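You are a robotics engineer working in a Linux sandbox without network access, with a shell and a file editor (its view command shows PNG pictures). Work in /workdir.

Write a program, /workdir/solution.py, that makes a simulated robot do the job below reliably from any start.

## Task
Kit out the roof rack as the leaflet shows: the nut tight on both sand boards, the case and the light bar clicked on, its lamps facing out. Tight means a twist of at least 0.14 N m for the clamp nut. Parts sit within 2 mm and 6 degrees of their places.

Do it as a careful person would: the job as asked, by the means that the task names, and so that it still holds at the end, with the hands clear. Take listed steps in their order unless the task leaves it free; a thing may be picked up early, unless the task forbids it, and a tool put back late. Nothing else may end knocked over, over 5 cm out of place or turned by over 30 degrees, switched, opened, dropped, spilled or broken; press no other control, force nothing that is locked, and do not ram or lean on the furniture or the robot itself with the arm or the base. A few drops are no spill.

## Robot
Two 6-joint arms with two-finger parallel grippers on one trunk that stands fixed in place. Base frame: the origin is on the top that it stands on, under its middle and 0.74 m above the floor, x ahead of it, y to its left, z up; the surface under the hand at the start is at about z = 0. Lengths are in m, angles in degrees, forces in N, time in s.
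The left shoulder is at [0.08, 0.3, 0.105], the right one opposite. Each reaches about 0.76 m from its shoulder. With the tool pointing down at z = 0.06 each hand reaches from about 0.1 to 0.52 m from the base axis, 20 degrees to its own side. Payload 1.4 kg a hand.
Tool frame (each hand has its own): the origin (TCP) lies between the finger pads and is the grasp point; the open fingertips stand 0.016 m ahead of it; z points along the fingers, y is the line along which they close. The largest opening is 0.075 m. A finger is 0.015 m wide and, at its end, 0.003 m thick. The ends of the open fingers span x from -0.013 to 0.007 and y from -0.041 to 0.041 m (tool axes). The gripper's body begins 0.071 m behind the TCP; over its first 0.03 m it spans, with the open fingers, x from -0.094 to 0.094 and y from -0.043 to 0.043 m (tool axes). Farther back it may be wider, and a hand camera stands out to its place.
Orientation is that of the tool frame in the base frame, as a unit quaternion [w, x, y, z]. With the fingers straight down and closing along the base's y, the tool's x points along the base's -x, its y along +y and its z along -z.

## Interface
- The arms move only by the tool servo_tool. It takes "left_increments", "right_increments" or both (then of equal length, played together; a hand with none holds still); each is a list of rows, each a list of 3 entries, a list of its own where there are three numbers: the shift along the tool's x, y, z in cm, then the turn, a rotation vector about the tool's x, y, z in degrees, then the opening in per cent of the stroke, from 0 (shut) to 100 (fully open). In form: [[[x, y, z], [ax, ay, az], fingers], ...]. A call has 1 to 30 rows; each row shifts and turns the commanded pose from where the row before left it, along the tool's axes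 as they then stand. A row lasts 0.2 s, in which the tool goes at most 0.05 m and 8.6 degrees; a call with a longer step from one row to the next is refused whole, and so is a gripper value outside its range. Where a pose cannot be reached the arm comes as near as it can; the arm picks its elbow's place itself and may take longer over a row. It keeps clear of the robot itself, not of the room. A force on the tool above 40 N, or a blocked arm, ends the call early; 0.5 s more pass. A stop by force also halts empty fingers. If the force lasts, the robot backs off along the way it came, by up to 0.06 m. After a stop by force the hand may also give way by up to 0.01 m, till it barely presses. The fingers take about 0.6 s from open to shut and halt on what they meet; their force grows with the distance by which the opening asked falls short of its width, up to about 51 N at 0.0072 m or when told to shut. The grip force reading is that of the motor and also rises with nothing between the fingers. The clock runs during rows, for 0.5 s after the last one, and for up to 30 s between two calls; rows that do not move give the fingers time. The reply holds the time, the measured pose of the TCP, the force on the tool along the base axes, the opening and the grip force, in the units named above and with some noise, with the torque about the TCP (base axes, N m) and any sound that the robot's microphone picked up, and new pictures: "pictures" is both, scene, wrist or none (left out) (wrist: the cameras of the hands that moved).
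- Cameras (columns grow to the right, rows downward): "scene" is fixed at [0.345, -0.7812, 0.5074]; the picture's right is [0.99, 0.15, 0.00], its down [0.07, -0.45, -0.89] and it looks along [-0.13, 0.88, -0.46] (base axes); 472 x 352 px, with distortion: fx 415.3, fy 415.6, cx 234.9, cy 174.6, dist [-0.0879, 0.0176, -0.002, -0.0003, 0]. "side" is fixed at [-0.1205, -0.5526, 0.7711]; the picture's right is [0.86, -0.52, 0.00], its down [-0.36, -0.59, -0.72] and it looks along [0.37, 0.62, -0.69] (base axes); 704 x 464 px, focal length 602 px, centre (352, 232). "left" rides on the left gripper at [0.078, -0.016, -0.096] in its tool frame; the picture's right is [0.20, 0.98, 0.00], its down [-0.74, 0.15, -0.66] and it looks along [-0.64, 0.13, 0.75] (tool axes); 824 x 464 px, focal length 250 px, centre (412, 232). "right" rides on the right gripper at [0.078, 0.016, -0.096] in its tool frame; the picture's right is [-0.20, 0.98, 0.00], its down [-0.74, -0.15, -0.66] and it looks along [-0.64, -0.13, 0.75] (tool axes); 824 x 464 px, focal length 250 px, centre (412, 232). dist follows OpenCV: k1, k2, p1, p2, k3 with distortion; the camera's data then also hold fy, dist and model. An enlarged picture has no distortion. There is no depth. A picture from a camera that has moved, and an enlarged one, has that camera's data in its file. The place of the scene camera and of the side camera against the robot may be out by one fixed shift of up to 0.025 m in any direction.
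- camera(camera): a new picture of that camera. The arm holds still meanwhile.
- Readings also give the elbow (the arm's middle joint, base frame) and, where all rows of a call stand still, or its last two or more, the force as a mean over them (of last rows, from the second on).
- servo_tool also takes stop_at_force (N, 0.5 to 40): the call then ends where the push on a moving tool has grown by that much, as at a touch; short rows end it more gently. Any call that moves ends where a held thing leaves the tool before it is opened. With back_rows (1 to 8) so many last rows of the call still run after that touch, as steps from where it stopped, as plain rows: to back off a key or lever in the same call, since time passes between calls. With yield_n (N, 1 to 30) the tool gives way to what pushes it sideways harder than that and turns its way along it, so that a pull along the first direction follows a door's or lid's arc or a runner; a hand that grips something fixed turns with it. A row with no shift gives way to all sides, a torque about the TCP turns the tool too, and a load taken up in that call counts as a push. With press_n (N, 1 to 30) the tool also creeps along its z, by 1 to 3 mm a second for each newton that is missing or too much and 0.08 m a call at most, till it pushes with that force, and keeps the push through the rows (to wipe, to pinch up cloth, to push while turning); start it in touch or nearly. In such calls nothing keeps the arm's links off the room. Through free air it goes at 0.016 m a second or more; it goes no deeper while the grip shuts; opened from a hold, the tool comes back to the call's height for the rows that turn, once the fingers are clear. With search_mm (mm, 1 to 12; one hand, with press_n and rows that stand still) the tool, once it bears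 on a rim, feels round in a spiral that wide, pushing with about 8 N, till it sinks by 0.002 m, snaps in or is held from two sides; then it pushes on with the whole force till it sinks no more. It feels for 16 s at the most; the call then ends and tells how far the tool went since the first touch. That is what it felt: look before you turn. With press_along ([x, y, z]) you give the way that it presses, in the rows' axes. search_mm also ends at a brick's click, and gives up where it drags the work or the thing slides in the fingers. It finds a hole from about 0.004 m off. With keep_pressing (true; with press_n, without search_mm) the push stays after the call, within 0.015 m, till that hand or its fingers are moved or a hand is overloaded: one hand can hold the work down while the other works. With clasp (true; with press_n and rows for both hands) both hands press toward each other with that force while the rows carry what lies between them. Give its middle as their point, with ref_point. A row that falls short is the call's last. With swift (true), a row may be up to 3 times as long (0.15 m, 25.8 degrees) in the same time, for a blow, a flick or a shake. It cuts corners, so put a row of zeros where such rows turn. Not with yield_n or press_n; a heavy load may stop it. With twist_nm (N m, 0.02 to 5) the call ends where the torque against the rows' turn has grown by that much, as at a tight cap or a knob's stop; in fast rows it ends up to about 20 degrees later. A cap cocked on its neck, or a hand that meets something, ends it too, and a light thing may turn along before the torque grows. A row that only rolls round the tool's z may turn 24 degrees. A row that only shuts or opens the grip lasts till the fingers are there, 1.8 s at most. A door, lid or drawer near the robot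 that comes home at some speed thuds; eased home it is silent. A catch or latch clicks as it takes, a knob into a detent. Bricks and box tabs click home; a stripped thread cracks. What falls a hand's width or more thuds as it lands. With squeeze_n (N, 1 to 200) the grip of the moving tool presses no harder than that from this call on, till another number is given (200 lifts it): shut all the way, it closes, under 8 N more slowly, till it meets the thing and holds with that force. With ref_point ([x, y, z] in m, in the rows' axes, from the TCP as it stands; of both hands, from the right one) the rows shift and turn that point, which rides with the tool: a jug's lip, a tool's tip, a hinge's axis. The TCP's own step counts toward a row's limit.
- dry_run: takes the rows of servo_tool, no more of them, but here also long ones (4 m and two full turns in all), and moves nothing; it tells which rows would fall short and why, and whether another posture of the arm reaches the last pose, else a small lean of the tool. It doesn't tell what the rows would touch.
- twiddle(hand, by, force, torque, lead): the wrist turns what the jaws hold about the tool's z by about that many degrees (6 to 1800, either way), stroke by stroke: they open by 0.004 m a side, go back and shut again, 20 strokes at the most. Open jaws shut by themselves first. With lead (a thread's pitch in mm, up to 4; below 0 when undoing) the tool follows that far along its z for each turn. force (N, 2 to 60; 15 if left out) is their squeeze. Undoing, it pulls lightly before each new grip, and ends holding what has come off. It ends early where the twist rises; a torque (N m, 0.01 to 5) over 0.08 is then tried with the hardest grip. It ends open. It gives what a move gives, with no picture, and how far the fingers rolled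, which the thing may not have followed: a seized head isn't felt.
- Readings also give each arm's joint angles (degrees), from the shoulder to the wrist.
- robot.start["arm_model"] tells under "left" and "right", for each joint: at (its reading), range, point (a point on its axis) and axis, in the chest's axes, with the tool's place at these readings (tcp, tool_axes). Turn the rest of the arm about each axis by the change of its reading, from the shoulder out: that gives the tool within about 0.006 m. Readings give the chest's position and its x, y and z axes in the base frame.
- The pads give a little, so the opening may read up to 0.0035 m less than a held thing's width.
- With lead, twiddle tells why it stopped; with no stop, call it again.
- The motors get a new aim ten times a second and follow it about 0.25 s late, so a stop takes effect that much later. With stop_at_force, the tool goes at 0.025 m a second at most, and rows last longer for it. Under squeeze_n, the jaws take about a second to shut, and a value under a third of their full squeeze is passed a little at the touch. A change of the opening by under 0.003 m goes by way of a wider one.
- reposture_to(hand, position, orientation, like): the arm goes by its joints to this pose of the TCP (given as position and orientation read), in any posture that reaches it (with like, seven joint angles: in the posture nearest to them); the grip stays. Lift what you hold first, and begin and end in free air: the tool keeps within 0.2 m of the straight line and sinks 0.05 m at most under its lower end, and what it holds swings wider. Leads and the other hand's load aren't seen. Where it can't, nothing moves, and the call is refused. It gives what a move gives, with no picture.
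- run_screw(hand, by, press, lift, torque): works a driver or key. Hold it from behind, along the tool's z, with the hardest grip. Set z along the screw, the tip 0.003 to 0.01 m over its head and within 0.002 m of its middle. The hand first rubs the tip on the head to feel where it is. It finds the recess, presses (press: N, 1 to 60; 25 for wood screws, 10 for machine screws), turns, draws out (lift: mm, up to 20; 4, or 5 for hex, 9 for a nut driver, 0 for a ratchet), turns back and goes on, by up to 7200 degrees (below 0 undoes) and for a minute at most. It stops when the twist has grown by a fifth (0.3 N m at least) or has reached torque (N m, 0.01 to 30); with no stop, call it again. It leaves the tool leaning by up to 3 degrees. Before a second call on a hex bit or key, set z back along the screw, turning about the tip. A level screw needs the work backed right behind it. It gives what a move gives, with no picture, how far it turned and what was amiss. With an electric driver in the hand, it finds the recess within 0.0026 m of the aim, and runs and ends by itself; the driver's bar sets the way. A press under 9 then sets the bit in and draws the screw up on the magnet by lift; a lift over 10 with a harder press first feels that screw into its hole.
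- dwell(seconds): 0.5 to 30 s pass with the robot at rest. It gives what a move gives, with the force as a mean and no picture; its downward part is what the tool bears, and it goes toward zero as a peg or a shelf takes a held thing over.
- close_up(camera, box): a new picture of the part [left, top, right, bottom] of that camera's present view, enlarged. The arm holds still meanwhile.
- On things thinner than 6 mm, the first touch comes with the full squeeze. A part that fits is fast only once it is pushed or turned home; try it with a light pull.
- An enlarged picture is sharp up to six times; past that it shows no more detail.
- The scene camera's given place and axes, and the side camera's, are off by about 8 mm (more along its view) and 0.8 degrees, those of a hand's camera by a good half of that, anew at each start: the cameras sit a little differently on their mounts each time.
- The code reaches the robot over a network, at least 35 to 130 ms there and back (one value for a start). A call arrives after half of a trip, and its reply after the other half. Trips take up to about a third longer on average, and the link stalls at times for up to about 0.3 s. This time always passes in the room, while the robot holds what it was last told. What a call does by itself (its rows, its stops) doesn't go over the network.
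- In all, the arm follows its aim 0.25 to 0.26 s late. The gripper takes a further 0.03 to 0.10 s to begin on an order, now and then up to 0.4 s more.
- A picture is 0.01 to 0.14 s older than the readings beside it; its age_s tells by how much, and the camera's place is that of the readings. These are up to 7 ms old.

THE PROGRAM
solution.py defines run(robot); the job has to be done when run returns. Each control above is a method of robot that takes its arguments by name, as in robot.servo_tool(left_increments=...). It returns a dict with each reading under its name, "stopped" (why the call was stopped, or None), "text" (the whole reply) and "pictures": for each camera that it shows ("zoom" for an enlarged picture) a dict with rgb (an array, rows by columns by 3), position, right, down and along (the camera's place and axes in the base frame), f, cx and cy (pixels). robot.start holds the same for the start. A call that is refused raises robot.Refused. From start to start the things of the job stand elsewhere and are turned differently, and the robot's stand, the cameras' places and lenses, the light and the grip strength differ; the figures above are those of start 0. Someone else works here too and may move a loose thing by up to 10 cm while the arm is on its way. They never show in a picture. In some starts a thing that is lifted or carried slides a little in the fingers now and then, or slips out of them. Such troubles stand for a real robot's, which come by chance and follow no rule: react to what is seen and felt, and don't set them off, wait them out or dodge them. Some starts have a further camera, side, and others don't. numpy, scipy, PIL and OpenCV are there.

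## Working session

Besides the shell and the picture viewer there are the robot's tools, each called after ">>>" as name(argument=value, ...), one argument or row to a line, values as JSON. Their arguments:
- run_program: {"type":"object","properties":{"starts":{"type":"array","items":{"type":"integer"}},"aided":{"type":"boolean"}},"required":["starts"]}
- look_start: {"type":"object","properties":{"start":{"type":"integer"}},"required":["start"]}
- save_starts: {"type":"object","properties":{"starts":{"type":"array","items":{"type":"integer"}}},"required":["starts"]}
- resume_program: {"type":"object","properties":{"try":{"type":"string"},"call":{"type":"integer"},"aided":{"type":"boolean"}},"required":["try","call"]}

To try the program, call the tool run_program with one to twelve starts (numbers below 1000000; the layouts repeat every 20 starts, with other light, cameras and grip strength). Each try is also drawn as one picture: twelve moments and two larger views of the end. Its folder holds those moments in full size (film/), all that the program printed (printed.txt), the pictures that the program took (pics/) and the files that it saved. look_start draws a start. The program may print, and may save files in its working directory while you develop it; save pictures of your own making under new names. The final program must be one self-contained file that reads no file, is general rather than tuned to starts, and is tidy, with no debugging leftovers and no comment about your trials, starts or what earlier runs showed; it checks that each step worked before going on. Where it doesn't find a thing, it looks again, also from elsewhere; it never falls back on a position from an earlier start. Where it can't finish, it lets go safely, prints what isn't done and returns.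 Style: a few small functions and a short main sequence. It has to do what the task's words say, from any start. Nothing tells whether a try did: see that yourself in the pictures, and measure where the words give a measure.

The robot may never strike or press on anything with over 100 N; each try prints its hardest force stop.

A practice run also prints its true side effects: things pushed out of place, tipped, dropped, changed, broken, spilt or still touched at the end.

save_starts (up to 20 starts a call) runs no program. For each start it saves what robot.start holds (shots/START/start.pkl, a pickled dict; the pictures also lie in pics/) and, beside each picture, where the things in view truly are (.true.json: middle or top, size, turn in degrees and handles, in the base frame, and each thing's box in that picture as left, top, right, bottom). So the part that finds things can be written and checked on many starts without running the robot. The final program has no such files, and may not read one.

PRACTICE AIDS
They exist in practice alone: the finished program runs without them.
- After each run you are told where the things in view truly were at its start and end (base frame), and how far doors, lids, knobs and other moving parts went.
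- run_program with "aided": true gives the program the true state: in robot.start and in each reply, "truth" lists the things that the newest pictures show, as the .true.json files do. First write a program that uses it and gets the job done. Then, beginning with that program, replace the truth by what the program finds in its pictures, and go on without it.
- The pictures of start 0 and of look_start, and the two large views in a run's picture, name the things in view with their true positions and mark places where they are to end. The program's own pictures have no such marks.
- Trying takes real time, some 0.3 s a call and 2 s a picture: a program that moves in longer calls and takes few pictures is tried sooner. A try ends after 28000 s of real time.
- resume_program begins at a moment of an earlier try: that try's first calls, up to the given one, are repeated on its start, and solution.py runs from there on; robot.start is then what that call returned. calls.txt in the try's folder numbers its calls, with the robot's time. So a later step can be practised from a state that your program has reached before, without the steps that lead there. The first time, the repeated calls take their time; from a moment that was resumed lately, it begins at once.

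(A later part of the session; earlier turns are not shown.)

View /workdir/pics/m_side0.png

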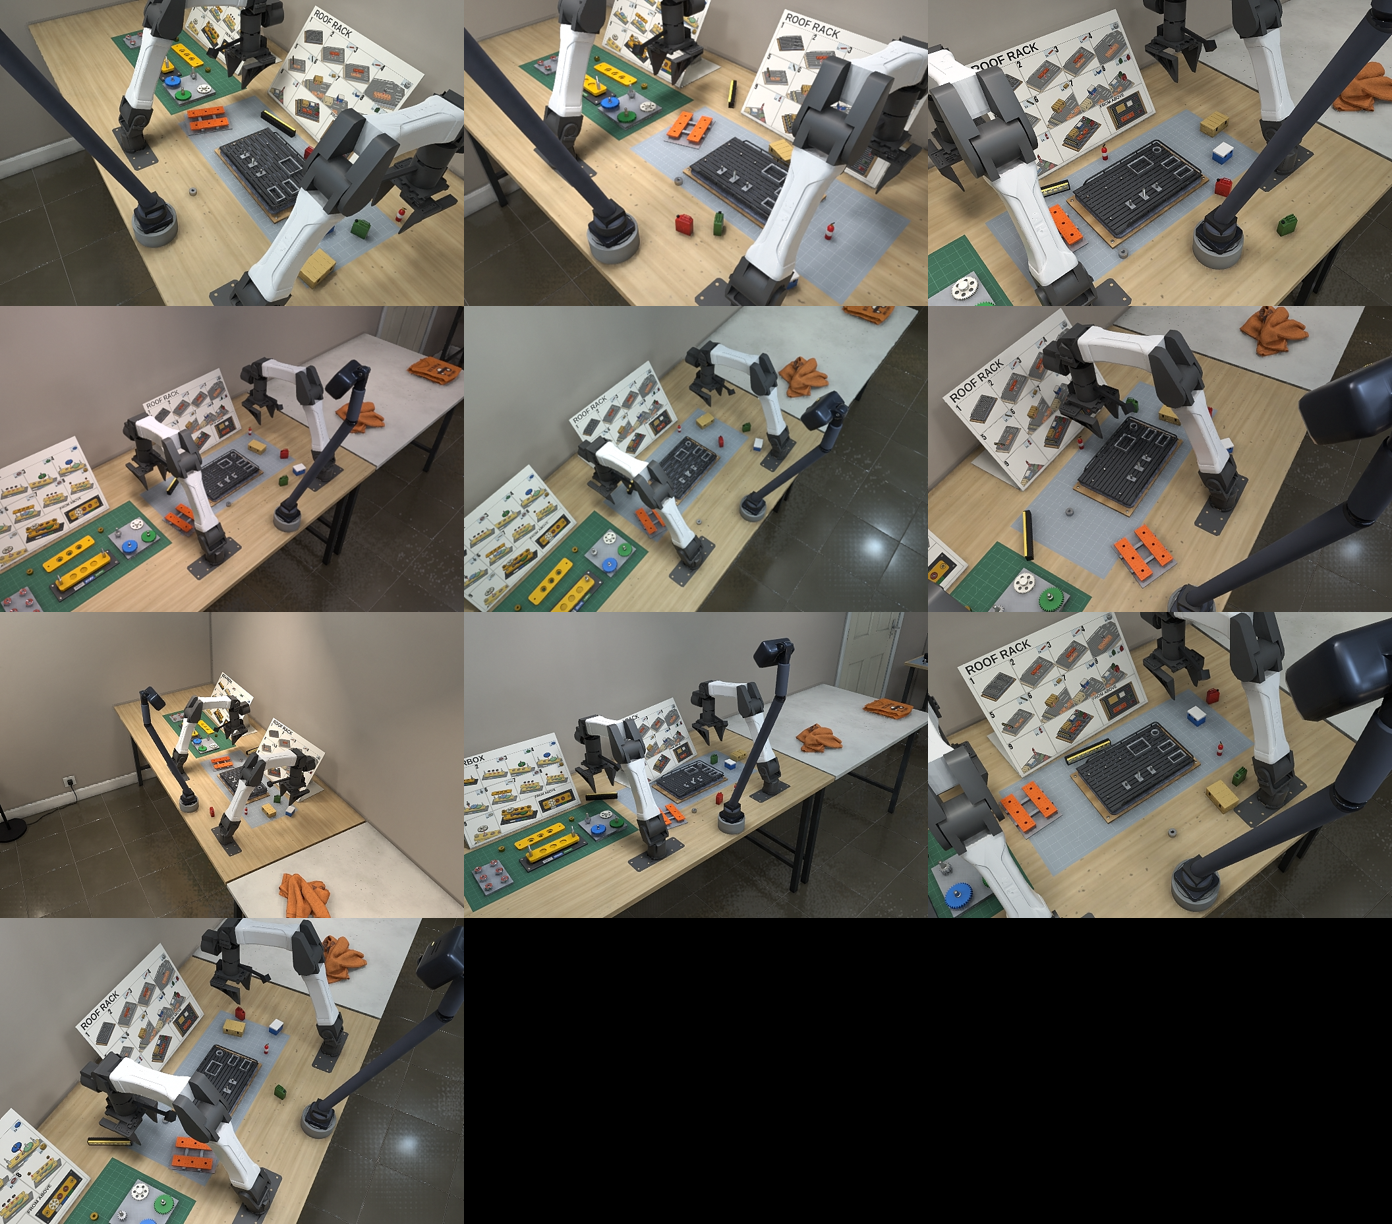

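View /workdir/pics/m_side1.png

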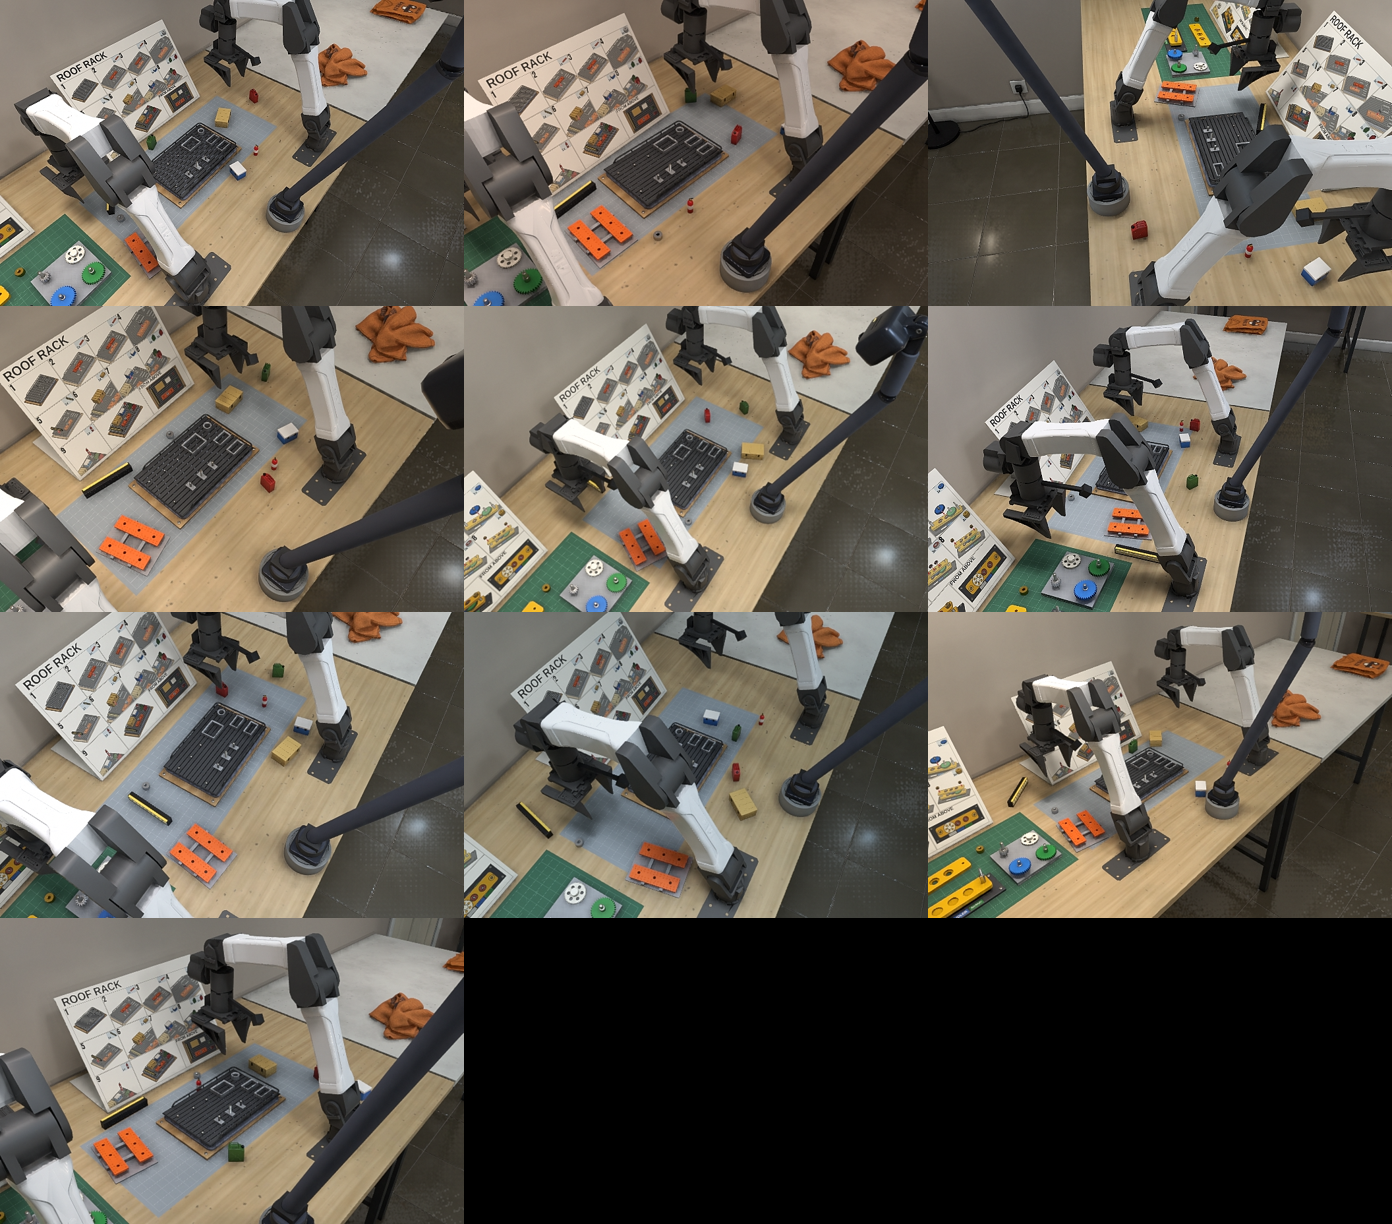

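```bash
cd /workdir; cat > lib0.py <<'E'
import numpy as np, cv2
from scipy.spatial.transform import Rotation as Rot
def qR(q): return Rot.from_quat([q[1],q[2],q[3],q[0]]).as_matrix()
def down(yaw=0,pitch=0):
    return Rot.from_euler('z',yaw,degrees=True).as_matrix()@Rot.from_euler('y',pitch,degrees=True).as_matrix()@np.diag([-1.,1,-1])
class Arm:
    def __init__(s,robot,side):
        s.r=robot;s.side=side;s.last=robot.start
        s.p=np.array(robot.start[side+'_position']);s.R=qR(robot.start[side+'_orientation']);s.g=100
    def rows(s,p,R,step=0.03,ang=7):
        p=np.array(p,float)
        rv=Rot.from_matrix(s.R.T@R).as_rotvec()
        n=int(max(1,np.ceil(np.linalg.norm(p-s.p)/step),np.ceil(np.degrees(np.linalg.norm(rv))/ang)))
        rows=[];Rc=s.R
        for i in range(n):
            rows.append([list(Rc.T@(p-s.p)/n*100),list(np.degrees(rv)/n),s.g])
            Rc=Rc@Rot.from_rotvec(rv/n).as_matrix()
        return rows
    def go(s,p,R,**kw):
        rows=s.rows(p,R)
        for i in range(0,len(rows),30):
            o=s.r.servo_tool(**{s.side+'_increments':rows[i:i+30]},**kw)
        s.p=np.array(p,float);s.R=R;s.last=o
        print(s.side,'cmd',np.round(p,4),'got',o[s.side+'_position'],'dR',np.round(np.degrees(Rot.from_matrix(R.T@qR(o[s.side+'_orientation'])).as_rotvec()),2),'F',o[s.side+'_wrist_force'],o['stopped'],o[s.side+'_joint angles'])
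        return o
E
cat lib0.py > solution.py; cat >> solution.py <<'E'
def run(robot):
    print([m for m in dir(robot) if not m.startswith('_')])
    o=robot.close_up(camera='side',box=[0,0,300,260]); print(o['text'])
    o=robot.close_up(camera='side',box=[190,150,400,320])
    R=Arm(robot,'right');L=Arm(robot,'left')
    L.go([0.3,0.35,0.2],down(0))
    o=R.go([0.33,-0.08,0.16],down(0),pictures='wrist'); print(o['text'])
    o=R.go([0.38,-0.08,0.12],down(0),pictures='wrist')
    robot.close_up(camera='right',box=[200,0,620,236])
    o=R.go([0.42,-0.08,0.14],down(0,30),pictures='wrist')
    robot.close_up(camera='right',box=[200,0,620,236])
    o=R.go([0.38,-0.08,0.2],down(0,-20),pictures='wrist')
    robot.close_up(camera='right',box=[200,0,620,236])
E
```

```text
(no output)
```

>>> run_program(
  starts=[13],
  aided=true,
)

```text
start 13: the program ran to its end; ended at 9 s after 10 calls; force stops 0; side effects: none; picture: runs/003_start13/film.png
truly, at the start (base frame, m): sand board middle [0.288, 0.18, 0.017], turned 16.0 degrees; sand board middle [0.304, 0.124, 0.017], turned 16.0 degrees; model jerry can middle [0.162, -0.158, 0.024], turned 168.0 degrees; model jerry can middle [0.393, -0.449, 0.024], turned -69.0 degrees; model extinguisher middle [0.182, -0.211, 0.022], turned 130.0 degrees; model cool box middle [0.214, -0.311, 0.016], turned -108.0 degrees; clamp nut middle [0.451, -0.115, 0.006], turned -148.0 degrees; model cargo case middle [0.409, -0.305, 0.015], turned -84.0 degrees; light bar middle [0.464, 0.082, 0.011], turned 169.0 degrees; spur gear middle [0.351, 0.322, 0.02], turned -90.0 degrees; input gear middle [0.351, 0.398, 0.032], turned -90.0 degrees; gear block middle [0.313, 0.36, 0.006], turned -90.0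 degrees; output gear middle [0.275, 0.322, 0.027], turned -90.0 degrees; thumb nut middle [0.423, 0.43, 0.006], turned -90.0 degrees; idler gear middle [0.275, 0.398, 0.027], turned -90.0 degrees; board rest middle [0.296, 0.152, 0.007], turned 16.0 degrees
truly, at the end (base frame, m): sand board middle [0.288, 0.18, 0.017], turned 16.0 degrees; sand board middle [0.304, 0.124, 0.017], turned 16.0 degrees; model jerry can middle [0.162, -0.158, 0.024], turned 168.0 degrees; model jerry can middle [0.393, -0.449, 0.024], turned -69.0 degrees; model extinguisher middle [0.182, -0.211, 0.022], turned 130.0 degrees; model cool box middle [0.214, -0.311, 0.016], turned -108.0 degrees; clamp nut middle [0.451, -0.115, 0.006], turned -148.0 degrees; model cargo case middle [0.409, -0.305, 0.015], turned -84.0 degrees; light bar middle [0.464, 0.082, 0.011], turned 169.0 degrees; spur gear middle [0.351, 0.322, 0.02], turned -90.0 degrees; input gear middle [0.351, 0.398, 0.032], turned -90.0 degrees; idler gear middle [0.275, 0.398, 0.027], turned -90.0 degrees; gear block middle [0.313, 0.36, 0.006], turned -90.0 degrees; thumb nut middle [0.423, 0.43, 0.006], turned -90.0 degrees; board rest middle [0.296, 0.152, 0.007], turned 16.0 degrees; top plate middle [0.405, 0.56, 0.005], turned -87.0 degrees
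['Refused', 'start']
1.78 times; it has an f, cx and cy of its own
left cmd [0.3  0.35 0.2 ] got [0.3274, 0.3349, 0.1732] dR [0.34 0.11 0.  ] F [4.8, -0.6, 3.3] None [-6.5, 10.2, 0.0, 82.5, 87.5, 89.7, -6.5]
right cmd [ 0.33 -0.08  0.16] got [0.3352, -0.0975, 0.1565] dR [-0.8   0.   -0.11] F [-3.7, -2.6, -2.3] None [32.1, 24.4, 0.0, 67.6, 87.5, 89.3, 32.0]
time: 3.9
left_position: [0.3271, 0.3351, 0.1732]
left_orientation: [-0.002, -0.001, 1.0, -0.002]
left_wrist_force: [4.3, 0.0, 1.3]
left_torque: [-0.02, 0.02, 0.07]
left_width: 0.0753
left_grasp_force: 0.0
left_joint angles: [-6.6, 10.2, 0.0, 82.5, 87.6, 89.8, -6.5]
left_elbow: [0.1251, 0.3088, 0.3674]
right_position: [0.3352, -0.0975, 0.1565]
right_orientation: [0.0, -0.001, 1.0, 0.007]
right_wrist_force: [-3.7, -2.6, -2.3]
right_torque: [0.04, -0.01, 0.04]
right_width: 0.075
right_grasp_force: 0.2
right_joint angles: [32.1, 24.4, 0.0, 67.6, 87.5, 89.3, 32.0]
right_elbow: [0.1699, -0.2315, 0.3449]
right hand out of reach, approached as far as the arm can: row 8 (row 8: joint 4 at its end (1 is at the shoulder); short by 0.02 m and 0.0 degrees)
right joints allow a turn about the tool's z of: [80.0, -20.0]
chest position: [0.0, 0.0001, 0.105]
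chest axes: [[1.0, 0.0, 0.0], [0.0, 1.0, 0.0], [0.0, 0.0, 1.0]]
right cmd [ 0.38 -0.08  0.12] got [0.3806, -0.0967, 0.1181] dR [-0.46  0.46  0.34] F [-6.8, -3.3, -3.3] None [28.9, 34.2, 0.0, 61.7, 84.3, 89.4, 29.3]
right cmd [ 0.42 -0.08  0.14] got [0.3876, -0.0981, 0.1177] dR [ -0.71 -27.94   0.41] F [-6.0, -2.3, -3.2] None [27.8, 37.5, 0.0, 56.8, 87.3, 88.4, 28.3]
right cmd [ 0.38 -0.08  0.2 ] got [0.326, -0.0983, 0.1497] dR [ -0.23 -26.77   0.04] F [2.2, 2.9, 1.4] None [49.0, -10.5, 0.0, 116.1, 39.3, 123.3, 38.2]
```

```bash
cd /workdir; ls runs/003_start13 runs/003_start13/pics; cat runs/003_start13/calls.txt | cut -c1-300; cat runs/003_start13/pics/*zoom*.json | head -c 1500
```

```text
runs/003_start13:
calls.txt
film
film.png
pics
printed.txt
solution.py

runs/003_start13/pics:
000_left.json
000_left.png
000_right.json
000_right.png
000_scene.json
000_scene.png
000_side.json
000_side.png
001_zoom.json
001_zoom.png
002_zoom.json
002_zoom.png
004_right.json
004_right.png
005_right.json
005_right.png
007_zoom.json
007_zoom.png
008_right.json
008_right.png
009_zoom.json
009_zoom.png
010_right.json
010_right.png
011_zoom.json
011_zoom.png
1 0.2 s close_up
2 0.3 s close_up
3 1.7 s servo_tool
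4 3.9 s servo_tool
5 5.1 s servo_tool
6 5.2 s close_up
7 6.0 s servo_tool
8 6.2 s close_up
9 8.4 s servo_tool
10 8.5 s close_up
{"position": [-0.1251, 0.3014, 0.8839], "right": [-0.7626, -0.6469, 0.0], "down": [-0.5309, 0.6258, -0.5714], "along": [0.3696, -0.4357, -0.8207], "f": 1137.5, "cx": 628.2, "cy": 414.0, "age_s": 0.07}{"position": [-0.1251, 0.3014, 0.8839], "right": [-0.7626, -0.6469, 0.0], "down": [-0.5309, 0.6258, -0.5714], "along": [0.3696, -0.4357, -0.8207], "f": 1739.8, "cx": 507.6, "cy": 223.8, "age_s": 0.103}{"position": [0.3041, -0.0796, 0.2148], "right": [0.2104, 0.9776, 0.0066], "down": [0.743, -0.1643, 0.6488], "along": [0.6354, -0.1317, -0.7609], "f": 491.1, "cx": 415.9, "cy": 455.2, "age_s": 0.038}{"position": [0.3139, -0.0812, 0.2165], "right": [0.212, 0.9773, 0.0049], "down": [0.7605, -0.1682, 0.6272], "along": [0.6138, -0.1292, -0.7789], "f": 491.1, "cx": 415.9, "cy": 455.2, "age_s": 0.044}{"position": [0.2027, -0.081, 0.1586], "right": [0.1384, 0.9787, 0.152], "down": [0.0273, -0.1572, 0.9872], "along": [0.99, -0.1324, -0.0485], "f": 491.1, "cx": 415.9, "cy": 455.2, "age_s": 0.029}
```

View /workdir/runs/003_start13/pics/002_zoom.png

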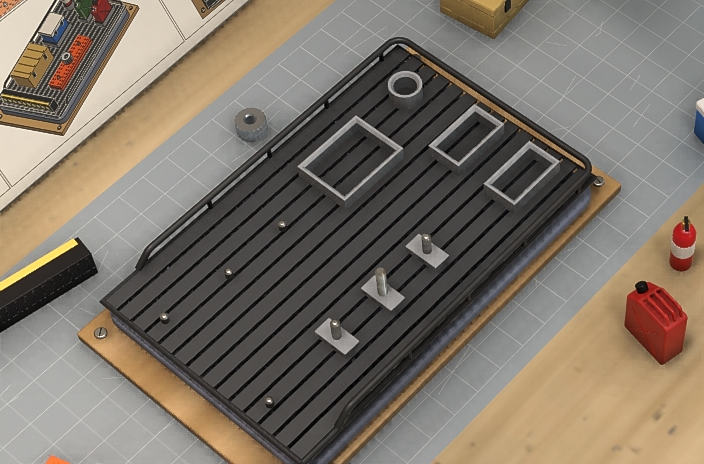

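View /workdir/runs/003_start13/pics/005_right.png

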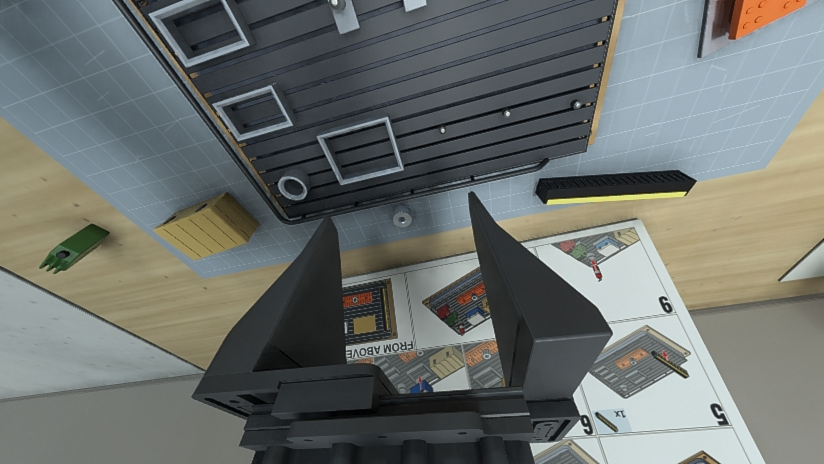

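View /workdir/runs/003_start13/pics/011_zoom.png

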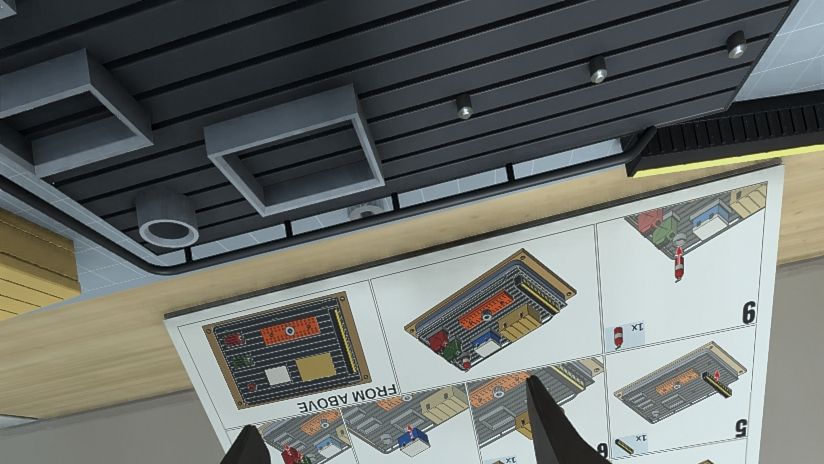

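View /workdir/runs/003_start13/pics/007_zoom.png

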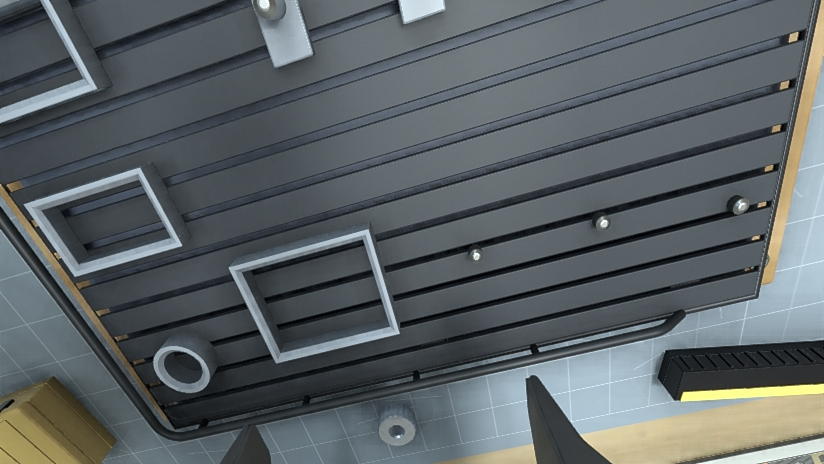

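```bash
cd /workdir; cat lib0.py > solution.py; cat >> solution.py <<'E'
def run(robot):
    for b in ([40,20,170,130],[140,0,270,100],[70,100,200,200],[170,70,310,170],[90,160,220,260],[180,130,320,230]):
        robot.close_up(camera='side',box=b)
    for b in ([240,200,340,300],[300,170,440,290],[90,260,190,360],[120,200,250,280]):
        robot.close_up(camera='side',box=b)
E
```

```text
(no output)
```

>>> run_program(
  starts=[8],
)

```text
start 8: the program ran to its end; ended at 2 s after 10 calls; force stops 0; side effects: none; picture: runs/004_start8/film.png
truly, at the start (base frame, m): sand board middle [0.39, 0.214, 0.017], turned 3.0 degrees; sand board middle [0.394, 0.156, 0.017], turned 3.0 degrees; model jerry can middle [0.402, -0.414, 0.024], turned 78.0 degrees; model jerry can middle [0.145, -0.27, 0.024], turned -85.0 degrees; model extinguisher middle [0.24, -0.293, 0.022], turned -22.0 degrees; model cool box middle [0.372, -0.325, 0.016], turned -179.0 degrees; clamp nut middle [0.13, -0.044, 0.006], turned 12.0 degrees; model cargo case middle [0.13, -0.198, 0.015], turned -4.0 degrees; light bar middle [0.453, -0.018, 0.011], turned -7.0 degrees; spur gear middle [0.351, 0.322, 0.02], turned -90.0 degrees; input gear middle [0.351, 0.398, 0.032], turned -90.0 degrees; gear block middle [0.313, 0.36, 0.006], turned -90.0 degrees; board rest middle [0.392, 0.185, 0.007], turned 3.0 degrees; output gear middle [0.275, 0.322, 0.027], turned -90.0 degrees; thumb nut middle [0.423, 0.43, 0.006], turned -90.0 degrees; idler gear middle [0.275, 0.398, 0.027], turned -90.0 degrees
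truly, at the end (base frame, m): sand board middle [0.39, 0.214, 0.017], turned 3.0 degrees; sand board middle [0.394, 0.156, 0.017], turned 3.0 degrees; model jerry can middle [0.402, -0.414, 0.024], turned 78.0 degrees; model jerry can middle [0.145, -0.27, 0.024], turned -85.0 degrees; model extinguisher middle [0.24, -0.293, 0.022], turned -22.0 degrees; model cool box middle [0.372, -0.325, 0.016], turned -179.0 degrees; clamp nut middle [0.13, -0.044, 0.006], turned 12.0 degrees; model cargo case middle [0.13, -0.198, 0.015], turned -4.0 degrees; light bar middle [0.453, -0.018, 0.011], turned -7.0 degrees; spur gear middle [0.351, 0.322, 0.02], turned -90.0 degrees; input gear middle [0.351, 0.398, 0.032], turned -90.0 degrees; gear block middle [0.313, 0.36, 0.006], turned -90.0 degrees; board rest middle [0.392, 0.185, 0.007], turned 3.0 degrees; output gear middle [0.275, 0.322, 0.027], turned -90.0 degrees; thumb nut middle [0.423, 0.43, 0.006], turned -90.0 degrees; idler gear middle [0.275, 0.398, 0.027], turned -90.0 degrees
```

```bash
cd /workdir; cat > mont.py <<'E'
import sys
from PIL import Image
def mont(files,out,cols=2,W=None):
    ims=[Image.open(f).convert('RGB') for f in files]
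    if W: ims=[i.resize((W,int(i.size[1]*W/i.size[0])),Image.LANCZOS) for i in ims]
    w=max(i.size[0] for i in ims);h=max(i.size[1] for i in ims)
    rows=(len(ims)+cols-1)//cols
    M=Image.new('RGB',(w*cols,h*rows))
    for k,i in enumerate(ims): M.paste(i,((k%cols)*w,(k//cols)*h))
    M.save(out)
if __name__=='__main__':
    mont(sys.argv[4:],sys.argv[1],int(sys.argv[2]),int(sys.argv[3]) or None)
E
python3 mont.py pics/a.png 2 0 runs/004_start8/pics/00[1-6]_zoom.png; python3 mont.py pics/b.png 2 0 runs/004_start8/pics/00[7-9]_zoom.png runs/004_start8/pics/010_zoom.png
```

```text
(no output)
```

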